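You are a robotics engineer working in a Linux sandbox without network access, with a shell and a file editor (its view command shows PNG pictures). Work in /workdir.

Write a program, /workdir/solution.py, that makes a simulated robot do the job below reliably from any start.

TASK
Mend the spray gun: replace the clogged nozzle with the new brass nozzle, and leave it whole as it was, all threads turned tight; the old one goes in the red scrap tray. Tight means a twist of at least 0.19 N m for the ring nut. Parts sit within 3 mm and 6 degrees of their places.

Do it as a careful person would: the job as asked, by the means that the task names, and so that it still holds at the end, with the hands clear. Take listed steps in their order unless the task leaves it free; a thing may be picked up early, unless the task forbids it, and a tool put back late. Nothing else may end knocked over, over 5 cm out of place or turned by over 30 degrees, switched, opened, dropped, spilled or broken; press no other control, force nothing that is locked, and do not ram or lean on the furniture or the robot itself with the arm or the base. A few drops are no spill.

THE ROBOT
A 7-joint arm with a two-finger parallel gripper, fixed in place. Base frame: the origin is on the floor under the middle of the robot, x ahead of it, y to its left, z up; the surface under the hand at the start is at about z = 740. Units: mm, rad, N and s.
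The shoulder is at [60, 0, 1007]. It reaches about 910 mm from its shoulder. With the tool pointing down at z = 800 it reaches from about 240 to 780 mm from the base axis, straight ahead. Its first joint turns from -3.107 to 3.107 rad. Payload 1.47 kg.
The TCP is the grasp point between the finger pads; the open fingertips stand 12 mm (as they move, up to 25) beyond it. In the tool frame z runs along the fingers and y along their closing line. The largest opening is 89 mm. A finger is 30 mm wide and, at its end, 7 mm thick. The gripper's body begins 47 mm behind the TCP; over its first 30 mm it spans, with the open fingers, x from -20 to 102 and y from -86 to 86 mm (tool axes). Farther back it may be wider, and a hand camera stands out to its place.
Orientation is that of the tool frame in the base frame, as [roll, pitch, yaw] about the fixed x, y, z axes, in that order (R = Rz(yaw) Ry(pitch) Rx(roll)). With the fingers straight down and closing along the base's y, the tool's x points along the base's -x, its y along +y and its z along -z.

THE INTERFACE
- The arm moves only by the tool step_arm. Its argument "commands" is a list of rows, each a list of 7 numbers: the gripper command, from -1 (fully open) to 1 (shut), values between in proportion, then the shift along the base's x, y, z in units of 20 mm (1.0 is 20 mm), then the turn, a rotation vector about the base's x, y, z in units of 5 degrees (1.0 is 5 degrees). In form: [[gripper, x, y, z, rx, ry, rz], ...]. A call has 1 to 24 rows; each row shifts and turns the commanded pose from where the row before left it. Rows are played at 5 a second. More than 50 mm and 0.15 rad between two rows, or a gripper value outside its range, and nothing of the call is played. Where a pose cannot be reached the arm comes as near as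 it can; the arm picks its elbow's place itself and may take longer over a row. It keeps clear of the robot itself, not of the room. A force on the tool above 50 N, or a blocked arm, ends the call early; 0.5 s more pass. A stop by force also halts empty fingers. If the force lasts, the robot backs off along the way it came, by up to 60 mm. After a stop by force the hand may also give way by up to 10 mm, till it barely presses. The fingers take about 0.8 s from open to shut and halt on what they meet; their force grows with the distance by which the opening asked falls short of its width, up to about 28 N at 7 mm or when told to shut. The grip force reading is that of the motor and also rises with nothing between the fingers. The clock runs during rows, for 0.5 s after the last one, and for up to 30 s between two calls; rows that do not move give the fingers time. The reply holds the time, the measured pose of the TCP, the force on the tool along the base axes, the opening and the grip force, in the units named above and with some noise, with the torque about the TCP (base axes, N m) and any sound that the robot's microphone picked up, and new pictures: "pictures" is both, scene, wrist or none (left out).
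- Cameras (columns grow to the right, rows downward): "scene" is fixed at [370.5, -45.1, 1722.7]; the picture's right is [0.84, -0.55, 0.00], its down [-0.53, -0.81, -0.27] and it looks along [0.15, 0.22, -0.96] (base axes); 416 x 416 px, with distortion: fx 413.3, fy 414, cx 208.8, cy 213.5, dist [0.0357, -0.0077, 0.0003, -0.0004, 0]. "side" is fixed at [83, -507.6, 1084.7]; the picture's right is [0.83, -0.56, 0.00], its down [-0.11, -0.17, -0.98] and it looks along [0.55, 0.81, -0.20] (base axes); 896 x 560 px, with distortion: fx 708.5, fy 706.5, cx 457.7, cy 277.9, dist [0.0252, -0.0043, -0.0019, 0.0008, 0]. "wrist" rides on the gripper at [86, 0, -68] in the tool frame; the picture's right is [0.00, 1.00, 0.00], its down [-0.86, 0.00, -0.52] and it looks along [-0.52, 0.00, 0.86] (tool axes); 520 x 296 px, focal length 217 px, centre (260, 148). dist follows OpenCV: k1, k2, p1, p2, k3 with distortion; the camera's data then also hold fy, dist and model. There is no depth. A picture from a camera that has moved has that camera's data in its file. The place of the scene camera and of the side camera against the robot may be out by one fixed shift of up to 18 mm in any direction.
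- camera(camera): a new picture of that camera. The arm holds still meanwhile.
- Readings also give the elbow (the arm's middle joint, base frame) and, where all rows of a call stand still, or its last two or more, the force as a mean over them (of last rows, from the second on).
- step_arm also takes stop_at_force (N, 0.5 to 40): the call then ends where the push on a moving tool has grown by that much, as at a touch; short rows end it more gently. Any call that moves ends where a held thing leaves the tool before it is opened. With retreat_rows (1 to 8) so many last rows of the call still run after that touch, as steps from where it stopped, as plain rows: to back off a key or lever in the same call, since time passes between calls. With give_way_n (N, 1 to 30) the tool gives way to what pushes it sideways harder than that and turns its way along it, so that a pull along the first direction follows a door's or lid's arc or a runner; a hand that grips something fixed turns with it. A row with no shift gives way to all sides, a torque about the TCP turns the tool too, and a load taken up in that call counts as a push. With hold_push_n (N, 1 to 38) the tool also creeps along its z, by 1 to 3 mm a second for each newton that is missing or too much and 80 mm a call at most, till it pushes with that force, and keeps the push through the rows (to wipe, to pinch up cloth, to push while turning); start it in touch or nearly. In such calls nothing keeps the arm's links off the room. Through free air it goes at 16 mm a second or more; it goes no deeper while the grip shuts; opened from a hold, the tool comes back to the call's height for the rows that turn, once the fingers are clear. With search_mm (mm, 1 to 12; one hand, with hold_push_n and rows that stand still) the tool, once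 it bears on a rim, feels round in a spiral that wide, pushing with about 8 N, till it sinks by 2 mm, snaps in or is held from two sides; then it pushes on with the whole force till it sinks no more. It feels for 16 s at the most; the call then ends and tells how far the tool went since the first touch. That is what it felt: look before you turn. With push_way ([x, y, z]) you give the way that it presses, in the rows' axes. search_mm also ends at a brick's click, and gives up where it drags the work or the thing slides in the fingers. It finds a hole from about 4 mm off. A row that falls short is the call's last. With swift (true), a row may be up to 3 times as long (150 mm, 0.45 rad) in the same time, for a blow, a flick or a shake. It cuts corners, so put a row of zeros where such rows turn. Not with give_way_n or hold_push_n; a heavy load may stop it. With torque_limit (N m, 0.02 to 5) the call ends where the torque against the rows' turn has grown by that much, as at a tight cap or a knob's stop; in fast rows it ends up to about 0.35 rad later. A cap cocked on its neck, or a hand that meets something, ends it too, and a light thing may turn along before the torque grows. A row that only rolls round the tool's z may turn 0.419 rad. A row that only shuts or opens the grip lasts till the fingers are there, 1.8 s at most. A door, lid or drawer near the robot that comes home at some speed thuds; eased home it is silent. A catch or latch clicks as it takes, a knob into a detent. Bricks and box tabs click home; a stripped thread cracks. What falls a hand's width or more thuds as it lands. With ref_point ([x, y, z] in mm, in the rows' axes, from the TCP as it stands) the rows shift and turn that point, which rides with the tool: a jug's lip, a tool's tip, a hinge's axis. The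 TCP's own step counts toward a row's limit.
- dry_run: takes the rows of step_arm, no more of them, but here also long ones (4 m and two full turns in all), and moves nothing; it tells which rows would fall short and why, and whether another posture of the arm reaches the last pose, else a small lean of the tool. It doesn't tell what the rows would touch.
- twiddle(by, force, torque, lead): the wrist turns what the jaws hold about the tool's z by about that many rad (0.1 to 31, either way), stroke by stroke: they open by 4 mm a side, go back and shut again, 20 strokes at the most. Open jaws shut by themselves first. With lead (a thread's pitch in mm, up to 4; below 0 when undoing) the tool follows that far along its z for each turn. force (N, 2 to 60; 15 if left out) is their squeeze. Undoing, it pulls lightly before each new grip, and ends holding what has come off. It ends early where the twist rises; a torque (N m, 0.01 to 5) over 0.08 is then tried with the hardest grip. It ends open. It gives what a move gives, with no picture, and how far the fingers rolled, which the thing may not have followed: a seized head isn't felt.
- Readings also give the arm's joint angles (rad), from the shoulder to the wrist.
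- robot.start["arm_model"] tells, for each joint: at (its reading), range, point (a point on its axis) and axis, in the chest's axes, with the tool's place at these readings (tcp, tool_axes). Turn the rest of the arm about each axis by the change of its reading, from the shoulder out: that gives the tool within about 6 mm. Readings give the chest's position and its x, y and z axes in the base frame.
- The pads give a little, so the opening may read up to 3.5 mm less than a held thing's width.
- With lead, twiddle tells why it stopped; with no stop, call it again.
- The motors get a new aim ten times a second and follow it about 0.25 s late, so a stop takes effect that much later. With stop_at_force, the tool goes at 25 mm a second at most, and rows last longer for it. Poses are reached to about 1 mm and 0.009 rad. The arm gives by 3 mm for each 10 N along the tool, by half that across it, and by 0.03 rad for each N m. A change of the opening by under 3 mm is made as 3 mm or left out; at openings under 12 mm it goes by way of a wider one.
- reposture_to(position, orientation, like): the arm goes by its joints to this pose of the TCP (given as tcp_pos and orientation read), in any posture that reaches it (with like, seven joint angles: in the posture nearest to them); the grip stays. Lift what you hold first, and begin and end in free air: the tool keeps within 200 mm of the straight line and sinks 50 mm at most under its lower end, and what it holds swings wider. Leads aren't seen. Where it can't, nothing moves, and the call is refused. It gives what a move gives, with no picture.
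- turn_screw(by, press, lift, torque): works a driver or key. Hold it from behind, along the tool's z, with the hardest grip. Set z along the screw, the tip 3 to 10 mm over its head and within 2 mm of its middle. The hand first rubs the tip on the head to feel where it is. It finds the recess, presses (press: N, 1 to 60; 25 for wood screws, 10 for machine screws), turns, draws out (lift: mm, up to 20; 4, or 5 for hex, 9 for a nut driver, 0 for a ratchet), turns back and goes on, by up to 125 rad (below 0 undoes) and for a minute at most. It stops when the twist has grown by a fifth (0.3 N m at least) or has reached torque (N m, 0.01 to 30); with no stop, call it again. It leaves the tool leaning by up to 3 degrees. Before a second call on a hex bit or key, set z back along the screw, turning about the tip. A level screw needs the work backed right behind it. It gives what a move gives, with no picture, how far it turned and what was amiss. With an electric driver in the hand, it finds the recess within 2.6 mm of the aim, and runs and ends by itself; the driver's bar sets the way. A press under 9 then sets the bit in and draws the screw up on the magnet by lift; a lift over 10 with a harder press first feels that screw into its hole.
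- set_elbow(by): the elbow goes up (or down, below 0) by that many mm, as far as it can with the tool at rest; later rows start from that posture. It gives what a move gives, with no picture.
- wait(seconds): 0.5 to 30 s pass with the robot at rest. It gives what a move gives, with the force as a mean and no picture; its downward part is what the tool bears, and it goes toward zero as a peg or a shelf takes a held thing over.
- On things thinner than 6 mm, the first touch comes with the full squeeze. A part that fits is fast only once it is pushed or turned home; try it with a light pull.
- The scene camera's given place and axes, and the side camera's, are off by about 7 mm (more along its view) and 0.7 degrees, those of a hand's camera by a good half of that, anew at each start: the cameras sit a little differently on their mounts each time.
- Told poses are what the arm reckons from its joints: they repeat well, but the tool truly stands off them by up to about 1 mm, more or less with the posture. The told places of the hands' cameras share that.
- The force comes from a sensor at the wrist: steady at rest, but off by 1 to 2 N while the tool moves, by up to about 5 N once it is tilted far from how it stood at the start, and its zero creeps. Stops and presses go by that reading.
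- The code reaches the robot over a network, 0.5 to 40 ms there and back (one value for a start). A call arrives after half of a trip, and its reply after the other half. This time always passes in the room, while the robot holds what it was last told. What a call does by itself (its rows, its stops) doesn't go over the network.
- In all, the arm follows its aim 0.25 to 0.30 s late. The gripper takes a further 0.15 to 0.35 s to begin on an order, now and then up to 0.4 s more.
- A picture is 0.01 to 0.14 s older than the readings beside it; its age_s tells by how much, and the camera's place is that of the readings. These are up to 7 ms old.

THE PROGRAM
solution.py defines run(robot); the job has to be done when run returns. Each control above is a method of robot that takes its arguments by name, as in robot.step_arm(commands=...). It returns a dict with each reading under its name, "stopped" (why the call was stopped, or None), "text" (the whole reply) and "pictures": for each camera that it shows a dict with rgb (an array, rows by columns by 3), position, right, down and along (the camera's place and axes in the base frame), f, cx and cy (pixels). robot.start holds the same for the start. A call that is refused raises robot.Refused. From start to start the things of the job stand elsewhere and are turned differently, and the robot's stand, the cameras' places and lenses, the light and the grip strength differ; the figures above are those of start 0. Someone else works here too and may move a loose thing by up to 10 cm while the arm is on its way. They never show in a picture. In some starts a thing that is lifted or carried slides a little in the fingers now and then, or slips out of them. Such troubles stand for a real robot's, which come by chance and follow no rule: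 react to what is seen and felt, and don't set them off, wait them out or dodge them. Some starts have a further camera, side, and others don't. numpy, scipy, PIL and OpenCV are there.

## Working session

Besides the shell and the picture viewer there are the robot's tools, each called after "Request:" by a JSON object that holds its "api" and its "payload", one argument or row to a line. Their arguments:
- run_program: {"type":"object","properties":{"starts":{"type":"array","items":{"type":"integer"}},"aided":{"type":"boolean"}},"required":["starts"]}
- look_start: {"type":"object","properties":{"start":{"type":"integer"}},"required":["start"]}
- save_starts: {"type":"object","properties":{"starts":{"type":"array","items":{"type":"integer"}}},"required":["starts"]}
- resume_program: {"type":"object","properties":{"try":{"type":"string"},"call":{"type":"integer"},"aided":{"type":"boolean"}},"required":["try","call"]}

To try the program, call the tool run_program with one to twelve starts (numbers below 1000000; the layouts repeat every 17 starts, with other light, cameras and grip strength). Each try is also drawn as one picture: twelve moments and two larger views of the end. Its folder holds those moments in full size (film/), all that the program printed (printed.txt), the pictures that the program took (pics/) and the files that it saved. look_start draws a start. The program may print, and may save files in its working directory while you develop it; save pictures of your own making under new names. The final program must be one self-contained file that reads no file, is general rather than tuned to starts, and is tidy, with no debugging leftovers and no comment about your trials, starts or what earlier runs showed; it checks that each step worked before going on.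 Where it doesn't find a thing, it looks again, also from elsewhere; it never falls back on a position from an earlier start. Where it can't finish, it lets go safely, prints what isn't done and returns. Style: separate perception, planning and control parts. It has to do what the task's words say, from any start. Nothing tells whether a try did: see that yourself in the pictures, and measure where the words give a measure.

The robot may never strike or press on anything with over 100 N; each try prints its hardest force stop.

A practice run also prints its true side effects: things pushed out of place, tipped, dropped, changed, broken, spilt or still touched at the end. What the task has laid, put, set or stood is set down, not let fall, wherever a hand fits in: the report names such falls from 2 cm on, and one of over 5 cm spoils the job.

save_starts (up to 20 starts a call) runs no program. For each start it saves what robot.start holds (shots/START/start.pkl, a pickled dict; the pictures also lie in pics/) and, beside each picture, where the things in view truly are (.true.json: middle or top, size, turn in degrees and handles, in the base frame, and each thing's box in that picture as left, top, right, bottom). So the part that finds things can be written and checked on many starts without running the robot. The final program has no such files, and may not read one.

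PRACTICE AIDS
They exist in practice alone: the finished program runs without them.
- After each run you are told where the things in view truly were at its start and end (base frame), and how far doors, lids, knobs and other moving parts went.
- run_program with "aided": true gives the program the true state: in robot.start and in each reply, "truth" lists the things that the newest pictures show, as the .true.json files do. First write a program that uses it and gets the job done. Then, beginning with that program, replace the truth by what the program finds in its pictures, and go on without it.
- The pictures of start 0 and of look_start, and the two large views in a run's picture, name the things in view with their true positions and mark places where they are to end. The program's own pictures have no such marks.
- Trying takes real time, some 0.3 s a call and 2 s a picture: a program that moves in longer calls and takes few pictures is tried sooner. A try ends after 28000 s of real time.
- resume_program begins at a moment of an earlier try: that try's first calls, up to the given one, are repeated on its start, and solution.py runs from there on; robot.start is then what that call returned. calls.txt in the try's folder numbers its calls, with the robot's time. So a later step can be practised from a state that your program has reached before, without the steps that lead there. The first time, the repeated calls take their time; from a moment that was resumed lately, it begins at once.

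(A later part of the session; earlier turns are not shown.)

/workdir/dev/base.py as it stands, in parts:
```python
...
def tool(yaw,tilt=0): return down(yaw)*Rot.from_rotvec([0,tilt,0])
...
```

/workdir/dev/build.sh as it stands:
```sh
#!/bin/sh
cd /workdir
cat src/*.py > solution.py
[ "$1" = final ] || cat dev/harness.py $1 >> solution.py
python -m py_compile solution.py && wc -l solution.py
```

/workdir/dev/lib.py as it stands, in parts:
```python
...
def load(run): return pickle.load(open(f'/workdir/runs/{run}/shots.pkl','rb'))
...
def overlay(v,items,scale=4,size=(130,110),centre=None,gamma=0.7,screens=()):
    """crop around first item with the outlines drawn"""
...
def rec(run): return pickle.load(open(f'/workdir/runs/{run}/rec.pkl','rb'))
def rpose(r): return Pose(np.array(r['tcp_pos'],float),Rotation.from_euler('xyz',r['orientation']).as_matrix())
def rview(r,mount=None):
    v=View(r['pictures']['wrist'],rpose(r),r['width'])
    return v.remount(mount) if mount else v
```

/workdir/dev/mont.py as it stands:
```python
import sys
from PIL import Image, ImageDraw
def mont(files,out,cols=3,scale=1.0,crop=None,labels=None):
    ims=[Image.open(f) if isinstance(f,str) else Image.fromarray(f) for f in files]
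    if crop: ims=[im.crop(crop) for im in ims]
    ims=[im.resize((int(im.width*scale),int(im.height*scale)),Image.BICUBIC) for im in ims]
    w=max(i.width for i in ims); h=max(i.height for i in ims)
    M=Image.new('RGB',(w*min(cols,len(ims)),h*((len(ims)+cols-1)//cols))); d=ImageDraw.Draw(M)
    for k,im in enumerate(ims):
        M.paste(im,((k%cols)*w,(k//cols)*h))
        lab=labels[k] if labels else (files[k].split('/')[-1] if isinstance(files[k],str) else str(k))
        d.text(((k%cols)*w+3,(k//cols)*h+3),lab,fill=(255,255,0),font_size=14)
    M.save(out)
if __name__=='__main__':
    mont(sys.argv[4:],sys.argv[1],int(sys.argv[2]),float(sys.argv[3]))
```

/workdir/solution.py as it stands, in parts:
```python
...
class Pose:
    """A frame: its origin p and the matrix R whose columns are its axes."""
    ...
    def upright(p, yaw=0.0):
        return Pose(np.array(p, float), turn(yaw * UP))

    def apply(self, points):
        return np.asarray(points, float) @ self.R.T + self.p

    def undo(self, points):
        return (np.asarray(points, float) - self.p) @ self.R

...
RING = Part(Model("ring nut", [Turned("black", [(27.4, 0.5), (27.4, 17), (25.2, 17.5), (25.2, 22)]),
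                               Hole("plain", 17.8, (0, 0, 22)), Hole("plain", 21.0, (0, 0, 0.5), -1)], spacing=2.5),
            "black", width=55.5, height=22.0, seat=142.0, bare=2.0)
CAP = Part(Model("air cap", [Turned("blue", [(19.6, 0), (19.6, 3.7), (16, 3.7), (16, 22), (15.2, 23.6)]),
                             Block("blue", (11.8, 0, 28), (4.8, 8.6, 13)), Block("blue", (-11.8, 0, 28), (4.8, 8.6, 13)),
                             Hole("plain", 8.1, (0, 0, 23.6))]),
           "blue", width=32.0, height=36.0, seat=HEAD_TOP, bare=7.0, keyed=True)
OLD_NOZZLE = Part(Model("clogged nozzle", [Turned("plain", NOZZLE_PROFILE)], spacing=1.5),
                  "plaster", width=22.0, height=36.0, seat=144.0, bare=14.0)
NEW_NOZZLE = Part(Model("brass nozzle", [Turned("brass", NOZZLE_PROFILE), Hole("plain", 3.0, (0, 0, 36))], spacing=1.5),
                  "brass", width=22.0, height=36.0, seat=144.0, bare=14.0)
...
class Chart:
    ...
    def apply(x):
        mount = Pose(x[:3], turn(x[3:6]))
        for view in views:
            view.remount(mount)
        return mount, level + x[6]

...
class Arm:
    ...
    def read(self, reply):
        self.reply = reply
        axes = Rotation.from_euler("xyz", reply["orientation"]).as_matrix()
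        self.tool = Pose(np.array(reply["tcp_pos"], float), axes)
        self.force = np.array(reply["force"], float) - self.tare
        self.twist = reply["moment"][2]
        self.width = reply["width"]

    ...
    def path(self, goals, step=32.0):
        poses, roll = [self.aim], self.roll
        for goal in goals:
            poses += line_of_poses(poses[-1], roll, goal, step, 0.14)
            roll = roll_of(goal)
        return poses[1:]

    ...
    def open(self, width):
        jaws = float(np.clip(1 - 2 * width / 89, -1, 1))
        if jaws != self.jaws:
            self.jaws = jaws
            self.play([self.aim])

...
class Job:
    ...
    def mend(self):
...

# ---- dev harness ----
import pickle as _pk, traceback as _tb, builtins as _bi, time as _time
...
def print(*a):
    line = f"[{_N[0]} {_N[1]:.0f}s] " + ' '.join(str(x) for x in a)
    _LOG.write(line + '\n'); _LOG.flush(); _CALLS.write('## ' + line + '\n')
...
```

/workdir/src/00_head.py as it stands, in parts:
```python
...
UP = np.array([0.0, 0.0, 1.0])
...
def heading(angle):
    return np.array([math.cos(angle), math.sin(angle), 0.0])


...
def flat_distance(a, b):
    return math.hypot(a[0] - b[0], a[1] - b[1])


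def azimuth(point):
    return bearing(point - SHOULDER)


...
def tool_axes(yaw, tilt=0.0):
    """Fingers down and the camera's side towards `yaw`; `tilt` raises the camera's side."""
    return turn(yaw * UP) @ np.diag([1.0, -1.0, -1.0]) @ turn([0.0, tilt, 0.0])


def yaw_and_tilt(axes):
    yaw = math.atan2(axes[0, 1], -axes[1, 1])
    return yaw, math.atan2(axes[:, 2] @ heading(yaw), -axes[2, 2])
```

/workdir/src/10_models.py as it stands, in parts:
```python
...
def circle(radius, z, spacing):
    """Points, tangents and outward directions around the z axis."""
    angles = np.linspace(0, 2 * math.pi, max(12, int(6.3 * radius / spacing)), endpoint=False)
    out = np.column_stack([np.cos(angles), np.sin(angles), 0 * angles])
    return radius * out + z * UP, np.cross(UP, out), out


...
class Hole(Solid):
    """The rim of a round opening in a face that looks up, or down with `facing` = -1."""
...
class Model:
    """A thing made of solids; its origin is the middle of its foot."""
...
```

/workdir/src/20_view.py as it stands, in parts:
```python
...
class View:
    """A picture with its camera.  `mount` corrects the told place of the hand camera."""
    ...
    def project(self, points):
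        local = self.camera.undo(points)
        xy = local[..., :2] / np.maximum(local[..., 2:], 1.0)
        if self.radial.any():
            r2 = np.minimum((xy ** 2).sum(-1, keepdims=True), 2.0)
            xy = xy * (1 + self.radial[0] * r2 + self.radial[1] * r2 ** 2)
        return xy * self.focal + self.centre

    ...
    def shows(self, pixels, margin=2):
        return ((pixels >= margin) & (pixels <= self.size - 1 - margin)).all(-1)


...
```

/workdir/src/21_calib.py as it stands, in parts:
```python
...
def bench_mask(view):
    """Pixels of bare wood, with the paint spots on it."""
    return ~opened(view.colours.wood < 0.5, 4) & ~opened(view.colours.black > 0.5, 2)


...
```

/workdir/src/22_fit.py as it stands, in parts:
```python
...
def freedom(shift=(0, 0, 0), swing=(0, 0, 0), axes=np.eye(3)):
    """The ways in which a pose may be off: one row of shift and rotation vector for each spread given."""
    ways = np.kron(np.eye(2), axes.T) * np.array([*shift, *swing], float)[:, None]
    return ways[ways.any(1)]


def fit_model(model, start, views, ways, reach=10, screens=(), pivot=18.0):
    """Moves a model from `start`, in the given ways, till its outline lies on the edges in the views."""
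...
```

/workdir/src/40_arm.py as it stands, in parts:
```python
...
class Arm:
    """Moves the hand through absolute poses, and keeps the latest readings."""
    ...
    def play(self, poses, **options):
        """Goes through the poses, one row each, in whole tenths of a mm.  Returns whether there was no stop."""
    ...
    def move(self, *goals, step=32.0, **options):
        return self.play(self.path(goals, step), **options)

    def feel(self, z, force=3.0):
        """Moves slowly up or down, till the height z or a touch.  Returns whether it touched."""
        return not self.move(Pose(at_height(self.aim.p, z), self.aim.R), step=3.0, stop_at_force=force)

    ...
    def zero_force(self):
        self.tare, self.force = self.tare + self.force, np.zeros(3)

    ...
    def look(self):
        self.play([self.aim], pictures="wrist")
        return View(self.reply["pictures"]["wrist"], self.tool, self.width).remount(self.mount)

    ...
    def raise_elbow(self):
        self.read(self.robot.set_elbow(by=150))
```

View /tmp/m.png

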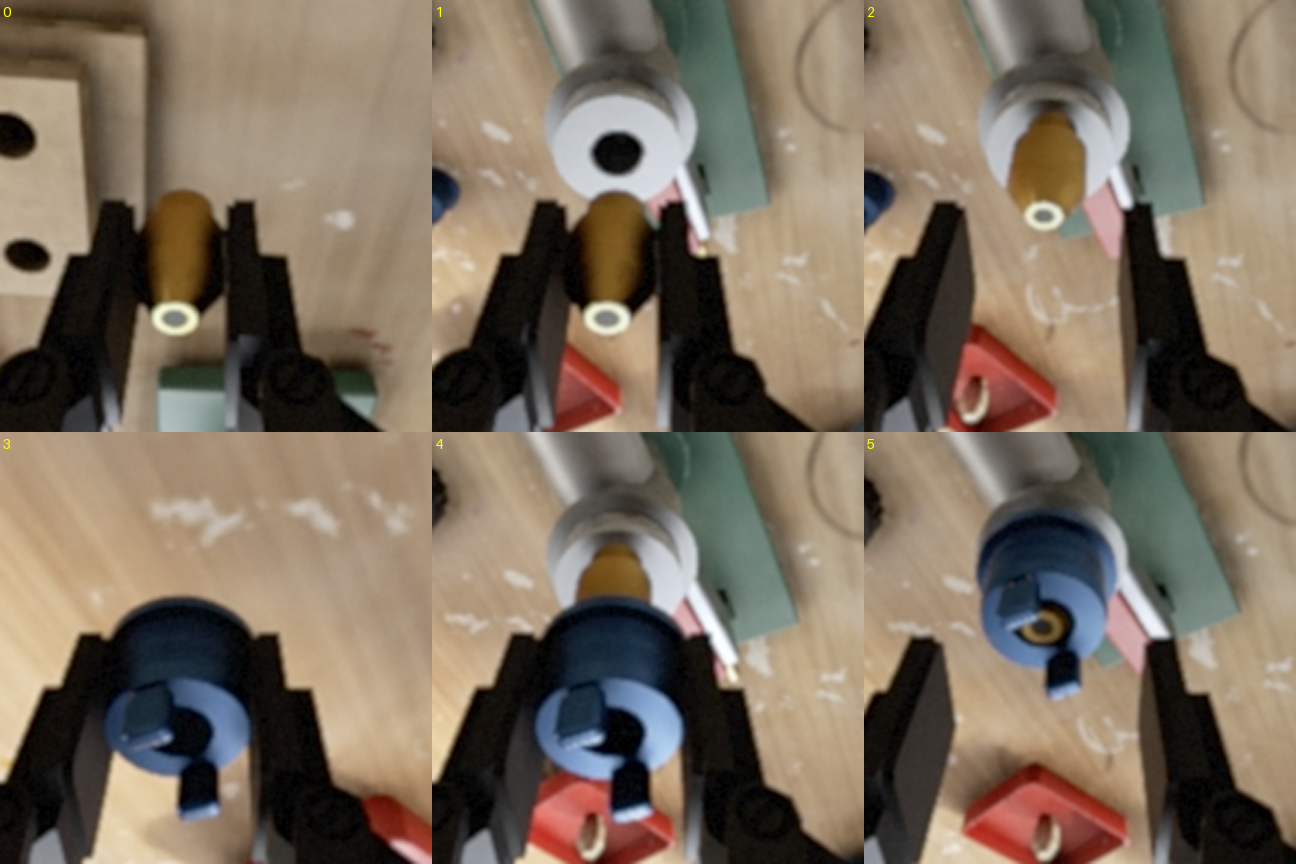

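```bash
cd /workdir && cat >> dev/lib.py <<'EOF'
def replay_job(run, upto=None, hook=None):
    """runs the solution.py of that run against its own record; returns its namespace and job"""
    src=open(f'/workdir/runs/{run}/solution.py').read().split('# ---- dev harness ----')[0]
    import types
    mod=types.ModuleType('old'); sys.modules['old']=mod; ns=mod.__dict__; exec(compile(src,'old','exec'),ns); ns['print']=lambda *a:None
    R=rec(run); k=[0]
    class Stop(BaseException): pass
    class Rob:
        start=R[0][2]; Refused=ValueError
        def __getattr__(s,name):
            def call(**kw):
                k[0]+=1
                if k[0]>=len(R) or (upto and k[0]>upto): raise Stop()
                if hook: hook(k[0],job)
                return R[k[0]][2]
            return call
    job=ns['Job'](Rob())
    try: job.mend()
    except Stop: pass
    except Exception as e: print('ended',e)
    return ns,job
def mount_run(run):
    f=f'/workdir/runs/{run}/mount.pkl'
    if not os.path.exists(f):
        ns,job=replay_job(run,24); pickle.dump((job.arm.mount.p,job.arm.mount.R,job.site.level),open(f,'wb'))
    p,R,z=pickle.load(open(f,'rb')); return Pose(p,R),z
def truth(r,name):
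    return next((t for t in r.get('truth') or [] if t['name']==name),None)
EOF
cat > /tmp/v.py <<'EOF'
exec(open('/workdir/dev/lib.py').read())
ims=[]
for run in ('012_start1','011_start0','011_start5'):
    R=rec(run); m,z=mount_run(run)
    for n,(name,kw,r) in enumerate(R):
        if name!='step_arm' or 'wrist' not in (r.get('pictures') or {}) or kw['commands'][-1][0]!=1: continue
        for part in (RING,CAP,NEW_NOZZLE,OLD_NOZZLE):
            t=truth(r,part.name)
            if t and np.linalg.norm(np.array(t['centre'])-r['tcp_pos'])<30:
                v=rview(r,m); loc=v.tool.undo(t['centre'])
                print(run,n,part.name,loc,t['yaw'],t.get('tilt'),r['width'])
                if (run,n) in [('012_start1',k) for k in (75,123,125,147,169)]+[('011_start0',85)]:
                    pose=Pose.upright(v.tool.apply([0,0,part.hold]),math.radians(t['yaw']))
                    ims.append(overlay(v,[(part.model,pose)],scale=3.2,size=(130,130),gamma=0.6))
mont(ims,'/tmp/m.png',3,1)
EOF
python /tmp/v.py
```

```text
012_start1 75 ring nut [ 0.74  0.08 12.2 ] 161.0 0 55.5
012_start1 92 air cap [ 0.67 -0.08 13.6 ] -132.0 0 32.9
012_start1 108 clogged nozzle [-0.01 -1.2  22.79] -172.0 0 22.0
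012_start1 123 brass nozzle [ 1.7  -0.7  19.79] -98.0 0 22.0
012_start1 125 brass nozzle [ 1.26 -0.12 20.1 ] -117.0 0 22.0
012_start1 147 air cap [ 0.37 -0.64 13.4 ] -138.0 0 32.9
012_start1 149 air cap [ 0.37 -0.58 13.2 ] -134.0 0 32.9
012_start1 167 ring nut [ 0.17 -0.48 12.6 ] 157.0 0 56.1
012_start1 169 ring nut [ 0.63 -0.51 12.7 ] -161.0 2 56.1
012_start1 267 ring nut [ 0.52 -0.19 12.  ] -160.0 7 56.1
012_start1 279 ring nut [ 1.15 -0.35 12.  ] -160.0 0 55.5
012_start1 281 ring nut [ 0.74 -0.21 12.3 ] -157.0 3 55.5
012_start1 381 ring nut [-0.24 -0.42 12.1 ] -157.0 11 55.5
012_start1 403 ring nut [ 0.87 -0.87 12.8 ] -156.0 0 54.9
012_start1 405 ring nut [ 1.77 -0.29 12.8 ] -112.0 0 54.9
011_start0 68 ring nut [ 0.04  0.1  13.1 ] -143.0 0 56.2
011_start0 85 air cap [ 0.82 -0.03 13.4 ] -79.0 0 32.4
011_start0 103 clogged nozzle [-0.28  0.32 21.7 ] -122.0 0 21.8
011_start5 67 ring nut [-0.57  0.46 13.7 ] 132.0 0 55.1
011_start5 84 air cap [-0.97  0.42 14.3 ] -160.0 0 32.7
011_start5 102 clogged nozzle [-0.63 -0.04 22.1 ] 180.0 0 21.7
011_start5 117 brass nozzle [-1.35 -0.2  16.  ] -102.0 90 21.7
011_start5 137 brass nozzle [-0.52 -0.13 15.7 ] -72.0 90 21.7
011_start5 157 brass nozzle [-0.87 -0.08 16.  ] -72.0 90 21.7
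011_start5 174 brass nozzle [-1.33  0.31 16.1 ] -72.0 90 21.7
011_start5 194 brass nozzle [-1.89  0.02 15.91] -103.0 90 21.7
011_start5 214 brass nozzle [ 0.06 -0.26 15.4 ] -103.0 90 21.7
011_start5 234 brass nozzle [-0.65 -0.19 16.5 ] -103.0 90 21.7
011_start5 254 brass nozzle [-0.87 -0.23 15.8 ] -104.0 90 21.7
```

View /tmp/m.png

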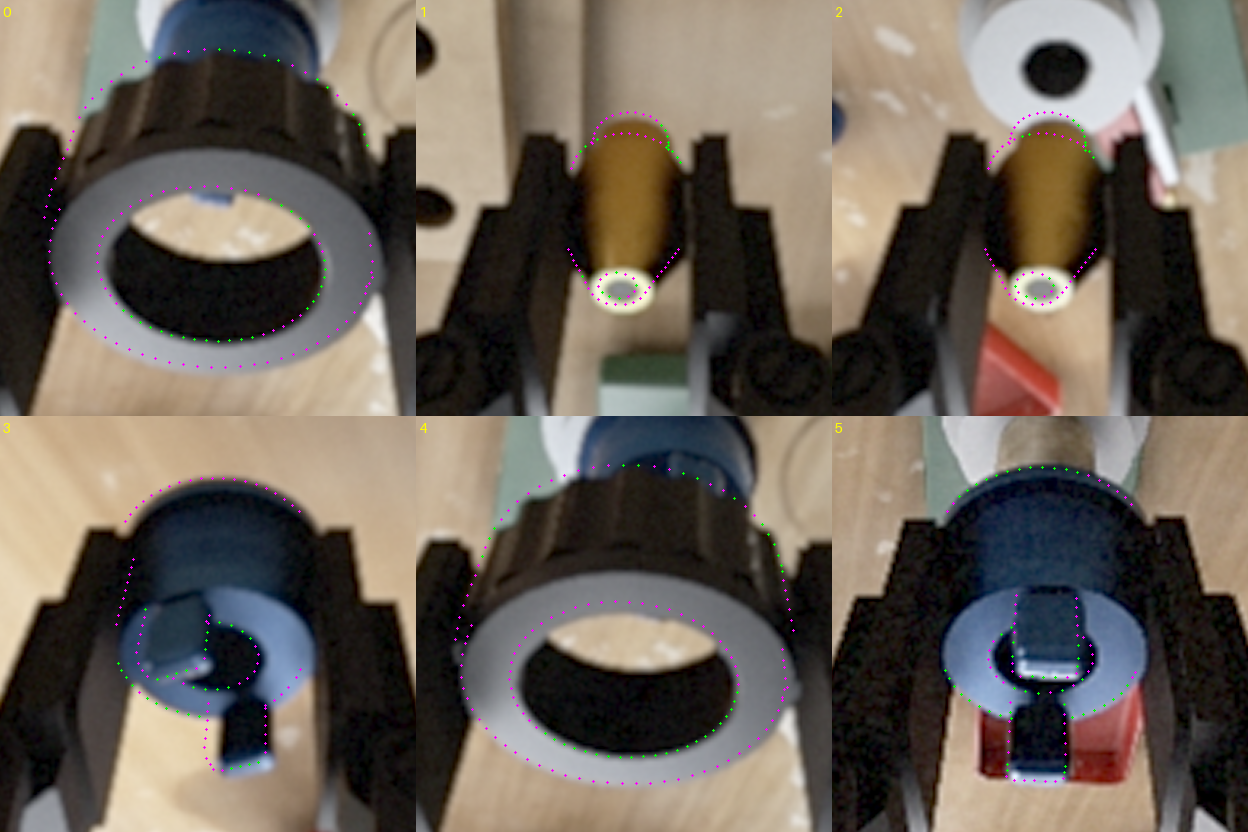

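```bash
cd /workdir && cat > /tmp/v.py <<'EOF'
exec(open('/workdir/dev/lib.py').read())
R=rec('012_start1')
aim=rpose(R[0][2]).p
for n,(name,kw,r) in enumerate(R):
    if name!='step_arm': continue
    d=np.array(kw['commands'])[:,1:4].sum(0)*20; aim=aim+d
    p=np.array(r['tcp_pos'])
    if r['stopped']: aim=p.copy()
    a=azimuth(p); F=np.array([heading(a),heading(a+math.pi/2),UP])
    if 74<=n<=147 : print(n,len(kw['commands']),F@d,'err',F@(p-aim),'STOP' if r['stopped'] else '', 'slow' if 'stop_at_force' in kw else '')
EOF
python /tmp/v.py
```

```text
74 14 [ 0.   0.  41.7] err [ 0.02  0.5  -0.2 ]  slow
75 1 [0. 0. 0.] err [-0.23  0.19 -0.2 ]  
76 12 [-142.93    7.35 -148.3 ] err [ 0.43  0.68 -0.2 ]  
77 3 [  0.   0. -32.] err [0.16 0.51 0.2 ]  
78 9 [  0.   0. -26.] err [0. 0. 0.] STOP slow
79 1 [0. 0. 0.] err [-0.54 -0.98 -0.3 ]  
80 4 [ 0.  0. 50.] err [-0.66 -0.49 -0.3 ]  
81 1 [0. 0. 0.] err [-0.38 -0.46 -0.1 ]  
82 12 [143.5   -6.02 148.6 ] err [-0.61 -0.28 -1.3 ]  
83 1 [0. 0. 0.] err [-0.23 -0.45  0.1 ]  
84 1 [ 0.41 -0.45 -2.3 ] err [-0.36 -0.61  0.4 ]  
85 1 [0.23 0.45 0.  ] err [ 0.05 -0.42  0.1 ]  
86 1 [-0.28 -0.03  0.  ] err [-0.47 -0.26 -0.1 ]  
87 1 [ 0.37 -0.17  0.  ] err [ 0.02 -0.14  0.1 ]  
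88 1 [-0.34 -0.11  0.  ] err [ 0.3  -0.11 -0.1 ]  
89 11 [  0.   0. -32.] err [-0.3  -0.53 -0.4 ]  slow
90 1 [0. 0. 0.] err [-0.33 -0.25 -0.4 ]  
91 12 [ 0.   0.  34.3] err [-0.62 -0.14  0.6 ]  slow
92 1 [0. 0. 0.] err [-0.61 -0.28  0.2 ]  
93 14 [-129.65 -144.15 -139.1 ] err [ 0.49  0.1  -0.7 ]  
94 3 [  0.   0. -32.] err [-0.03 -0.54  0.3 ]  
95 9 [  0.   0. -26.] err [0. 0. 0.] STOP slow
96 1 [0. 0. 0.] err [0.04 0.09 0.  ]  
97 4 [ 0.  0. 50.] err [-0.34 -0.72  0.2 ]  
98 1 [0. 0. 0.] err [-0.25 -0.77  0.4 ]  
99 13 [158.69 110.89 140.5 ] err [-0.66  0.14 -0.2 ]  
100 1 [0. 0. 0.] err [-0.86  0.05 -0.4 ]  
101 1 [ 0.27  0.17 -6.8 ] err [-0.98 -0.11 -0.2 ]  
102 1 [0.7  0.08 0.  ] err [-0.62 -0.14  0.1 ]  
103 11 [  0.   0. -32.] err [-0.11 -0.3  -0.5 ]  slow
104 1 [0. 0. 0.] err [-1.42 -0.01  0.5 ]  
105 1 [-0.92 -0.03  0.  ] err [-0.72  0.06  0.5 ]  
106 13 [ 0.   0.  38.8] err [-0.19 -0.23 -0.4 ]  slow
107 16 [  63.87 -340.82 -104.9 ] err [-0.13 -1.19 -0.1 ]  
108 1 [0. 0. 0.] err [-0.21 -0.98  0.3 ]  
109 4 [ -0.79  -1.83 -57.1 ] err [-0.26 -0.58  0.6 ]  
110 9 [  0.   0. -26.] err [0. 0. 0.] STOP slow
111 1 [0. 0. 0.] err [ 0.   0.  -0.1]  
112 4 [ 0.  0. 50.] err [ 0.15  0.49 -0.4 ]  
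113 21 [232.54 471.23  -5.8 ] err [ 0.09  0.05 -0.5 ]  
114 1 [0. 0. 0.] err [-0.06 -0.28 -0.2 ]  
115 2 [ -0.02  -0.72 -18.  ] err [ 0.1   0.41 -0.1 ]  
116 1 [-0.15 -0.33  0.  ] err [-0.24  0.2  -0.6 ]  
117 1 [0.31 0.07 0.  ] err [-0.65 -0.28 -0.5 ]  
118 1 [0.32 0.43 0.  ] err [ 0.31  0.07 -0.6 ]  
119 1 [-0.7 -0.2  0. ] err [-0.09  0.53 -0.7 ]  
120 11 [  0.   0. -32.] err [ 0.12  0.19 -0.6 ]  slow
121 1 [0. 0. 0.] err [ 0.03  0.14 -0.6 ]  
122 4 [ 0.  0. 50.] err [-0.06 -0.28 -0.5 ]  
123 1 [0. 0. 0.] err [ 0.05 -0.08 -0.7 ]  
124 13 [  71.1  -198.17  133.9 ] err [-0.31 -0.39 -0.5 ]  
125 1 [0. 0. 0.] err [-0.42 -0.05 -0.3 ]  
126 2 [ -0.5    4.92 -10.4 ] err [ 0.27  0.81 -1.  ]  
127 1 [0. 0. 0.] err [0.02 0.5  0.  ]  
128 1 [-0.11 -0.3   0.  ] err [ 0.53 -0.3   0.  ]  
129 1 [-0.48  0.52  0.  ] err [-0.23  0.19 -0.7 ]  
130 1 [ 0.53 -0.3   0.  ] err [0.52 0.48 0.  ]  
131 1 [-0.47 -0.26  0.  ] err [-0.17 -0.37 -0.8 ]  
132 8 [  0.   0. -21.] err [0. 0. 0.] STOP slow
133 1 [0. 0. 0.] err [-0.08  0.06  0.  ]  
134 3 [ 0.48 -4.36 28.3 ] err [-0.39  0.31  0.  ]  
135 1 [0. 0. 0.] err [-0.37  0.17  0.1 ]  
136 1 [0. 0. 0.] err [-0.37  0.17  0.1 ]  
137 13 [-128.66 -145.05 -141.  ] err [-0.13 -0.05 -0.1 ]  
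138 1 [0. 0. 0.] err [-0.49 -0.1   0.  ]  
139 2 [  0.38   1.48 -18.  ] err [-0.49  0.13 -0.1 ]  
140 1 [ 0.36 -0.17  0.  ] err [-0.9   0.21  0.  ]  
141 1 [ 0.4  -0.08  0.  ] err [-1.17  0.34  0.1 ]  
142 1 [ 0.27 -0.13  0.  ] err [-0.27 -0.09 -0.1 ]  
143 1 [-0.63  0.3   0.  ] err [-0.68  0.44 -0.2 ]  
144 11 [  0.   0. -32.] err [-0.01  0.45  0.3 ]  slow
145 1 [0. 0. 0.] err [-0.14  0.4   0.3 ]  
146 4 [ 0.  0. 50.] err [-0.5   0.57  0.4 ]  
147 1 [0. 0. 0.] err [-0.5   0.57  0.  ]  
```

```bash
cd /workdir && cat > dev/x2.py <<'EOF'
def _run(robot):
    arm = Arm(robot); arm.jaws = 1.0
    G = np.array([456.1, -493.7, 0]); R = tool_axes(yaw_and_tilt(arm.tool.R)[0])
    arm.zero_force()
    for off, push, rows in [((0, 0), 6, 2), ((1.5, 0), 6, 2), ((-1.5, 0), 6, 2), ((0, 1.5), 6, 2), ((0, -2.5), 6, 2), ((3, 0), 4, 2), ((-3.5, 1), 8, 2), ((0, 0), 6, 2)]:
        arm.move(Pose(G + [*off, 939], R), step=10)
        t = arm.feel(916)
        print(off, 'touch', t, arm.tool.p - G, arm.force)
        if arm.tool.p[2] > 927:
            arm.play([arm.aim] * rows, hold_push_n=push, search_mm=5, pictures='wrist')
            print(arm.reply['text'][:900])
            print('   after', arm.tool.p - G, arm.force)
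            arm.aim = arm.tool
        arm.look()
        t = arm.feel(940, force=6)
        print('   up', t, arm.tool.p - G)
        arm.look()
        print('   ', [(t['name'], t['centre'], t['yaw'], t.get('tilt')) for t in arm.reply['truth'] if t['name'][:5] in ('brass', 'plast')], arm.tool.p)
EOF
dev/build.sh dev/x2.py
```

```text
1595 solution.py
```

Request:
{"api": "resume_program", "payload": {
  "try": "012_start1",
  "call": 125,
  "aided": true
}}

```text
start 1: the program ran to its end; ended at 295 s after 46 calls; force stops 0; side effects: gun nozzle is still touched; picture: runs/013_start1/film.png
truly, at the start (base frame, mm): plaster spray gun middle [428.0, -522.0, 818.0], turned -132.0 degrees; brass nozzle middle [567.0, -313.0, 758.0], turned -98.0 degrees; air cap middle [456.0, -492.0, 914.0], turned -132.0 degrees; ring nut middle [456.0, -492.0, 893.0], turned -132.0 degrees; clogged nozzle middle [456.0, -492.0, 902.0], turned -132.0 degrees; gun scrap top [123.0, -592.0, 744.0], turned -114.0 degrees
truly, at the end (base frame, mm): plaster spray gun middle [428.0, -522.0, 818.0], turned -132.0 degrees; brass nozzle middle [456.0, -492.0, 919.0], turned -117.0 degrees; air cap middle [271.0, -438.0, 758.0], turned -138.0 degrees; ring nut middle [370.0, -377.0, 751.0], turned 157.0 degrees; clogged nozzle middle [122.0, -592.0, 762.0], turned -172.0 degrees; gun scrap top [123.0, -592.0, 744.0], turned -114.0 degrees; spray gun leaflet middle [589.0, -684.0, 873.0], turned -129.0 degrees; spares board middle [511.0, -291.0, 751.0], turned -134.0 degrees; red scrap tray middle [123.0, -592.0, 752.0], turned -114.0 degrees
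```

```bash
cd /workdir && grep -v -e '^tcp_pos' -e '^orient' -e '^force' -e '^moment' -e '^width' -e '^finger' -e '^joint' -e '^elbow' -e '^chest' runs/013_start1/log.txt | cut -c1-400
```

```text
[2 214s] (0, 0) touch True [ -0.5   0.2 932. ] [-0.5  0.2  0.6]
[3 217s] t: 216.6
mean force: [-1.23, 1.55, 3.2]
the tool went since the first touch: [-0.3, 0.9, -10.0]
stopped in row 2: it sank and bears again, or is held from two sides; the commanded pose is now the measured one
[3 217s]    after [ -0.6   0.7 922.3] [ 0.  -0.3  0.6]
[5 219s]    up False [ -0.8   0.4 939.7]
[6 220s]     [('plaster spray gun', [428.0, -522.0, 818.0], -132.0, 0), ('brass nozzle', [456.0, -492.0, 919.0], -117.0, 0)] [ 455.2 -493.3  939.4]
[8 222s] (1.5, 0) touch True [  0.7  -0.4 933.1] [-0.7  0.4  0.1]
[9 226s] t: 225.8
mean force: [-1.64, 0.82, 3.49]
the tool went since the first touch: [-1.6, 1.6, -11.3]
stopped in row 2: it sank and bears again, or is held from two sides; the commanded pose is now the measured one
[9 226s]    after [ -0.6   1.2 922. ] [-0.2 -0.3  1. ]
[11 228s]    up False [ -0.7   1.2 940.4]
[12 229s]     [('plaster spray gun', [428.0, -522.0, 818.0], -132.0, 0), ('brass nozzle', [456.0, -492.0, 920.0], -117.0, 0)] [ 455.2 -492.6  940. ]
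[14 232s] (-1.5, 0) touch True [ -1.   -0.3 922. ] [ 0.  -0.1  1. ]
[16 235s]    up False [ -1.3   0.  939.9]
[17 235s]     [('plaster spray gun', [428.0, -522.0, 818.0], -132.0, 0), ('brass nozzle', [456.0, -493.0, 919.0], -117.0, 0)] [ 454.7 -493.7  939.5]
[19 238s] (0, 1.5) touch True [ -0.7   1.2 922. ] [-0.5 -0.8  1.3]
[21 241s]    up False [ -0.5   1.3 940.6]
[22 242s]     [('plaster spray gun', [428.0, -522.0, 818.0], -132.0, 0), ('brass nozzle', [456.0, -491.0, 920.0], -117.0, 0)] [ 455.5 -492.4  940.3]
[24 244s] (0, -2.5) touch True [  0.8  -2.1 933.9] [-0.2 -0.1  1.1]
[25 248s] t: 247.7
mean force: [-0.46, 0.87, 3.43]
the tool went since the first touch: [-1.5, 2.2, -12.0]
stopped in row 2: it sank and bears again, or is held from two sides; the commanded pose is now the measured one
[25 248s]    after [ -0.8  -0.1 921.8] [ 0.  -0.5  1. ]
[27 250s]    up False [ -0.5   0.  940.4]
[28 251s]     [('plaster spray gun', [428.0, -522.0, 818.0], -132.0, 0), ('brass nozzle', [456.0, -493.0, 920.0], -117.0, 0)] [ 455.5 -493.9  940.3]
[30 253s] (3, 0) touch True [  2.8  -0.6 934.2] [-0.1  0.   1. ]
[31 259s] t: 259.4
mean force: [-0.28, 0.54, 2.37]
the tool went since the first touch: [-4.0, 0.3, -12.0]
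stopped in row 2: it sank and bears again, or is held from two sides; the commanded pose is now the measured one
[31 259s]    after [ -0.7  -0.2 922.1] [ 0.2 -0.3  1. ]
[33 262s]    up False [ -0.6  -1.  939.7]
[34 263s]     [('plaster spray gun', [428.0, -522.0, 818.0], -132.0, 0), ('brass nozzle', [456.0, -494.0, 920.0], -117.0, 0)] [ 455.4 -494.7  939.6]
[36 265s] (-3.5, 1) touch True [ -3.2   0.7 932.8] [ 1.4 -0.4  0.6]
[37 283s] t: 283.0
mean force: [1.55, -0.5, 6.88]
the tool went since the first touch: [0.0, 0.4, 0.0]
[37 283s]    after [ -2.1   1.4 921.8] [ 0.7 -1.4 10. ]
[39 285s]    up True [ -2.1   1.5 921.9]
[40 286s]     [('plaster spray gun', [428.0, -522.0, 818.0], -132.0, 0), ('brass nozzle', [455.0, -491.0, 902.0], -117.0, 1)] [ 453.9 -492.1  921.9]
[42 289s] (0, 0) touch True [ -0.9   1.5 932.2] [-1.1 -1.2  1.1]
[43 292s] t: 291.5
mean force: [-1.44, -1.06, 2.86]
the tool went since the first touch: [0.0, -0.3, -10.0]
stopped in row 2: it sank and bears again, or is held from two sides; the commanded pose is now the measured one
[43 292s]    after [ -0.5   0.9 922.1] [-0.5 -1.5  1.4]
[45 294s]    up False [ -0.4   1.2 939.6]
[46 295s]     [('plaster spray gun', [428.0, -522.0, 818.0], -132.0, 0), ('brass nozzle', [456.0, -492.0, 919.0], -117.0, 0)] [ 455.5 -492.5  939.4]
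[46 295s] END cpu 1
```

```bash
cd /workdir && cat > /tmp/v.py <<'EOF'
exec(open('/workdir/dev/lib.py').read())
G={RING:[(25.2,22),(17.8,22)],CAP:[(15.4,23.6),(8.1,23.6)],NEW_NOZZLE:[(4.6,36),(2.6,36)]}
ims=[]
for run in ('012_start1','011_start0','011_start5'):
    R=rec(run); m,z=mount_run(run)
    for n,(name,kw,r) in enumerate(R):
        if name!='step_arm' or 'wrist' not in (r.get('pictures') or {}) or kw['commands'][-1][0]!=1: continue
        for part in G:
            t=truth(r,part.name)
            if t and np.linalg.norm(np.array(t['centre'])-r['tcp_pos'])<30 and not t.get('tilt'):
                v=rview(r,m); loc=v.tool.undo(t['centre'])
                zz={RING:13.0,CAP:13.7,NEW_NOZZLE:20.1}[part]+part.height/2
                pose=Pose.upright(v.tool.apply([0,0,zz]),math.radians(t['yaw']))
                out=[]
                for rad,h in G[part]:
                    best=None
                    for rr in np.arange(rad-1.4,rad+1.41,0.2):
                        M=Model('x',[Hole('plain',rr,(0,0,h))],spacing=1)
                        f=fit_model(M,pose,[v],freedom((1,1,0),(0,0,0),v.tool.R),reach=3,screens=[(Model('h',CAP.model.solids[1:3]),pose)] if part is CAP else ())
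                        if best is None or f.support>best[0]: best=(f.support,rr,v.tool.undo(f.pose.p)[:2])
                    out.append(f'r{best[1]:.1f} s{best[0]:.2f} {best[2]}')
                print(run,n,part.name,loc,out)
EOF
python /tmp/v.py
```

```text
012_start1 75 ring nut [ 0.74  0.08 12.2 ] ['r26.0 s0.43 [-1.38  0.75]', 'r17.2 s0.43 [-0.98  0.66]']
012_start1 92 air cap [ 0.67 -0.08 13.6 ] ['r16.2 s0.43 [-0.76  0.96]', 'r8.1 s0.41 [-0.6   0.65]']
012_start1 123 brass nozzle [ 1.7  -0.7  19.79] ['r5.0 s0.41 [0.09 0.81]', 'r2.8 s0.36 [-0.05  0.66]']
012_start1 125 brass nozzle [ 1.26 -0.12 20.1 ] ['r5.0 s0.41 [0.35 1.26]', 'r2.8 s0.36 [0.13 1.15]']
012_start1 147 air cap [ 0.37 -0.64 13.4 ] ['r15.6 s0.42 [0.14 1.22]', 'r7.7 s0.39 [-0.5   1.43]']
012_start1 149 air cap [ 0.37 -0.58 13.2 ] ['r16.2 s0.44 [-0.89  1.05]', 'r7.7 s0.39 [-0.76  1.16]']
012_start1 167 ring nut [ 0.17 -0.48 12.6 ] ['r26.0 s0.43 [-0.66  1.15]', 'r17.6 s0.42 [-0.31  0.39]']
012_start1 279 ring nut [ 1.15 -0.35 12.  ] ['r26.0 s0.43 [-0.86  0.86]', 'r17.4 s0.45 [-0.6   0.88]']
012_start1 403 ring nut [ 0.87 -0.87 12.8 ] ['r25.8 s0.43 [0.68 1.42]', 'r17.6 s0.42 [0.92 0.6 ]']
012_start1 405 ring nut [ 1.77 -0.29 12.8 ] ['r25.8 s0.42 [0.07 1.09]', 'r17.2 s0.42 [0.48 1.09]']
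011_start0 68 ring nut [ 0.04  0.1  13.1 ] ['r24.6 s0.33 [1.62 0.79]', 'r17.0 s0.42 [1.96 0.22]']
011_start0 85 air cap [ 0.82 -0.03 13.4 ] ['r15.8 s0.45 [0.  0.7]', 'r8.3 s0.42 [0.16 0.7 ]']
011_start5 67 ring nut [-0.57  0.46 13.7 ] ['r25.6 s0.45 [-0.51  1.  ]', 'r17.2 s0.47 [-0.44  0.97]']
011_start5 84 air cap [-0.97  0.42 14.3 ] ['r15.4 s0.41 [-0.28  0.83]', 'r8.1 s0.40 [-0.35  0.82]']
```

```bash
cd /workdir && cat > dev/x3.py <<'EOF'
def _run(robot):
    arm = Arm(robot); arm.raise_elbow()
    for yaw, w in ((0.98, 36), (0.98, 70), (0.98 - 1.571, 36), (0.98 - 1.571, 70)):
        arm.open(w)
        arm.move(Pose(np.array([400., -60, 900]), tool_axes(yaw + (math.pi if False else 0))))
        arm.play([arm.aim], pictures='wrist'); robot.camera(camera='side')
EOF
dev/build.sh dev/x3.py
```

```text
1583 solution.py
```

Request:
{"api": "run_program", "payload": {
  "starts": [0],
  "aided": true
}}

```text
start 0: the program ran to its end; ended at 18 s after 17 calls; force stops 0; side effects: none; picture: runs/014_start0/film.png
truly, at the start (base frame, mm): plaster spray gun middle [517.0, 159.0, 818.0], turned -79.0 degrees; brass nozzle middle [545.0, 429.0, 758.0], turned 88.0 degrees; air cap middle [510.0, 198.0, 914.0], turned -79.0 degrees; ring nut middle [510.0, 198.0, 893.0], turned -79.0 degrees; clogged nozzle middle [510.0, 198.0, 902.0], turned -79.0 degrees; gun scrap top [587.0, -76.0, 744.0], turned -80.0 degrees
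truly, at the end (base frame, mm): plaster spray gun middle [517.0, 159.0, 818.0], turned -79.0 degrees; brass nozzle middle [545.0, 429.0, 758.0], turned 88.0 degrees; air cap middle [510.0, 198.0, 914.0], turned -79.0 degrees; ring nut middle [510.0, 198.0, 893.0], turned -79.0 degrees; clogged nozzle middle [510.0, 198.0, 902.0], turned -79.0 degrees; gun scrap top [587.0, -76.0, 744.0], turned -80.0 degrees; red scrap tray middle [587.0, -76.0, 752.0], turned -80.0 degrees
```

```bash
cd /workdir && cat > /tmp/v.py <<'EOF'
exec(open('/workdir/dev/lib.py').read())
R=rec('014_start0'); ims=[]
for n,(name,kw,r) in enumerate(R):
    if name=='camera':
        tool=rpose(R[n-1][2]); v=View(r['pictures']['side']); w=R[n-1][2]['width']
        im=cv2.resize((255*(v.rgb/255)**0.7).astype(np.uint8),None,fx=1.3,fy=1.3,interpolation=cv2.INTER_CUBIC)
        k=0 if len(ims)>=2 else 1
        for a in range(-120,121,20):
            for z in range(20,-241,-20):
                p=np.array([0,0,z],float); p[k]=a
                q=v.project(tool.apply(p))*1.3
                cv2.circle(im,(int(q[0]),int(q[1])),2 if a%100 and z%100 else 3,(255,0,0) if a%100 and z%100 else (0,0,255),-1)
        c=(v.project(tool.p)*1.3).astype(int); ims.append(im[max(c[1]-450,0):c[1]+60,c[0]-250:c[0]+250])
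mont(ims,'/tmp/m.png',2,1)
EOF
python /tmp/v.py
```

```text
(no output)
```

View /tmp/m.png

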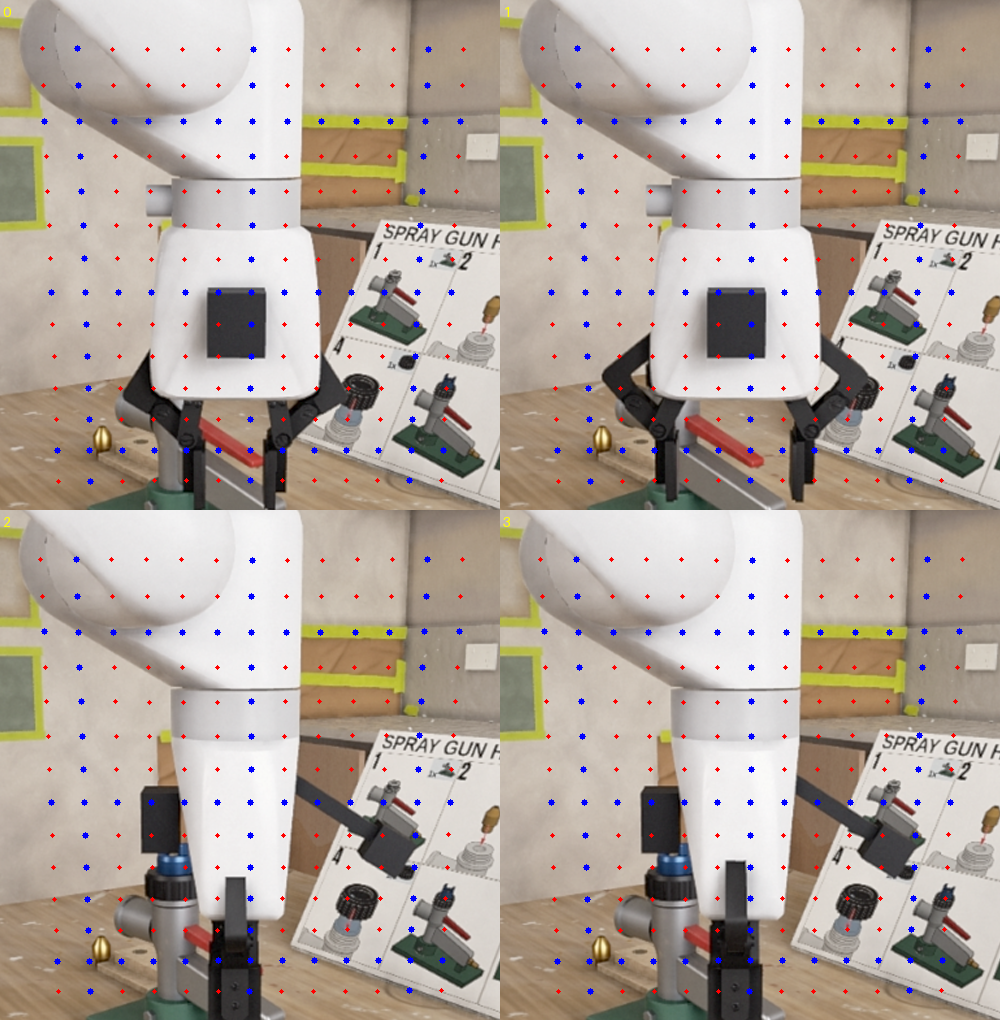

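```bash
cd /workdir && cat > /tmp/v.py <<'EOF'
exec(open('/workdir/dev/lib.py').read())
ims=[]
for run in ('012_start1','011_start0','011_start5'):
    R=rec(run); m,z=mount_run(run); k=0
    for n,(name,kw,r) in enumerate(R):
        if name!='step_arm' or 'wrist' not in (r.get('pictures') or {}): continue
        t=truth(r,'clogged nozzle'); c=truth(r,'air cap')
        if not t or (c and flat_distance(c['centre'],t['centre'])<20): continue
        v=rview(r,m); q=v.project(np.array(t['centre'],float))
        if not v.shows(q,20) or k>=4: continue
        k+=1
        x,y=q.round().astype(int)
        L=v.colours.log; W=np.median(L[bench_mask(v)],axis=0); d=L[y,x]-W
        print(run,n,'warm %.2f yellow %.2f light %.2f'%(d[0]-d[1],d[1]-d[2],d.mean()),v.colours.plaster[y,x], np.exp(W))
        M=np.array([[3,0,150-3*x],[0,3,120-3*y]],float)
        ims.append(cv2.warpAffine(v.rgb.astype(np.uint8),M,(300,240),flags=cv2.INTER_CUBIC))
mont(ims,'/tmp/m.png',4,1)
EOF
python /tmp/v.py
```

```text
012_start1 100 warm -0.02 yellow 0.05 light -0.54 0.0 [148.16 122.51  94.37]
012_start1 108 warm -0.00 yellow 0.05 light -0.98 0.0 [186.03 150.69 110.81]
012_start1 125 warm -0.20 yellow -0.29 light -0.61 0.60477036 [155.7  128.5   98.48]
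012_start1 135 warm 0.48 yellow 0.07 light -0.75 0.0 [149.97 123.88  95.  ]
011_start0 93 warm -0.01 yellow 0.01 light -0.63 0.0 [152.22 123.64  95.08]
011_start0 103 warm -0.03 yellow 0.02 light -0.63 0.0 [150.82 121.63  91.62]
011_start5 92 warm -0.02 yellow 0.06 light -0.59 0.0 [173.74 146.4  108.57]
011_start5 102 warm -0.01 yellow 0.05 light -0.60 0.0 [176.11 148.36 110.2 ]
```

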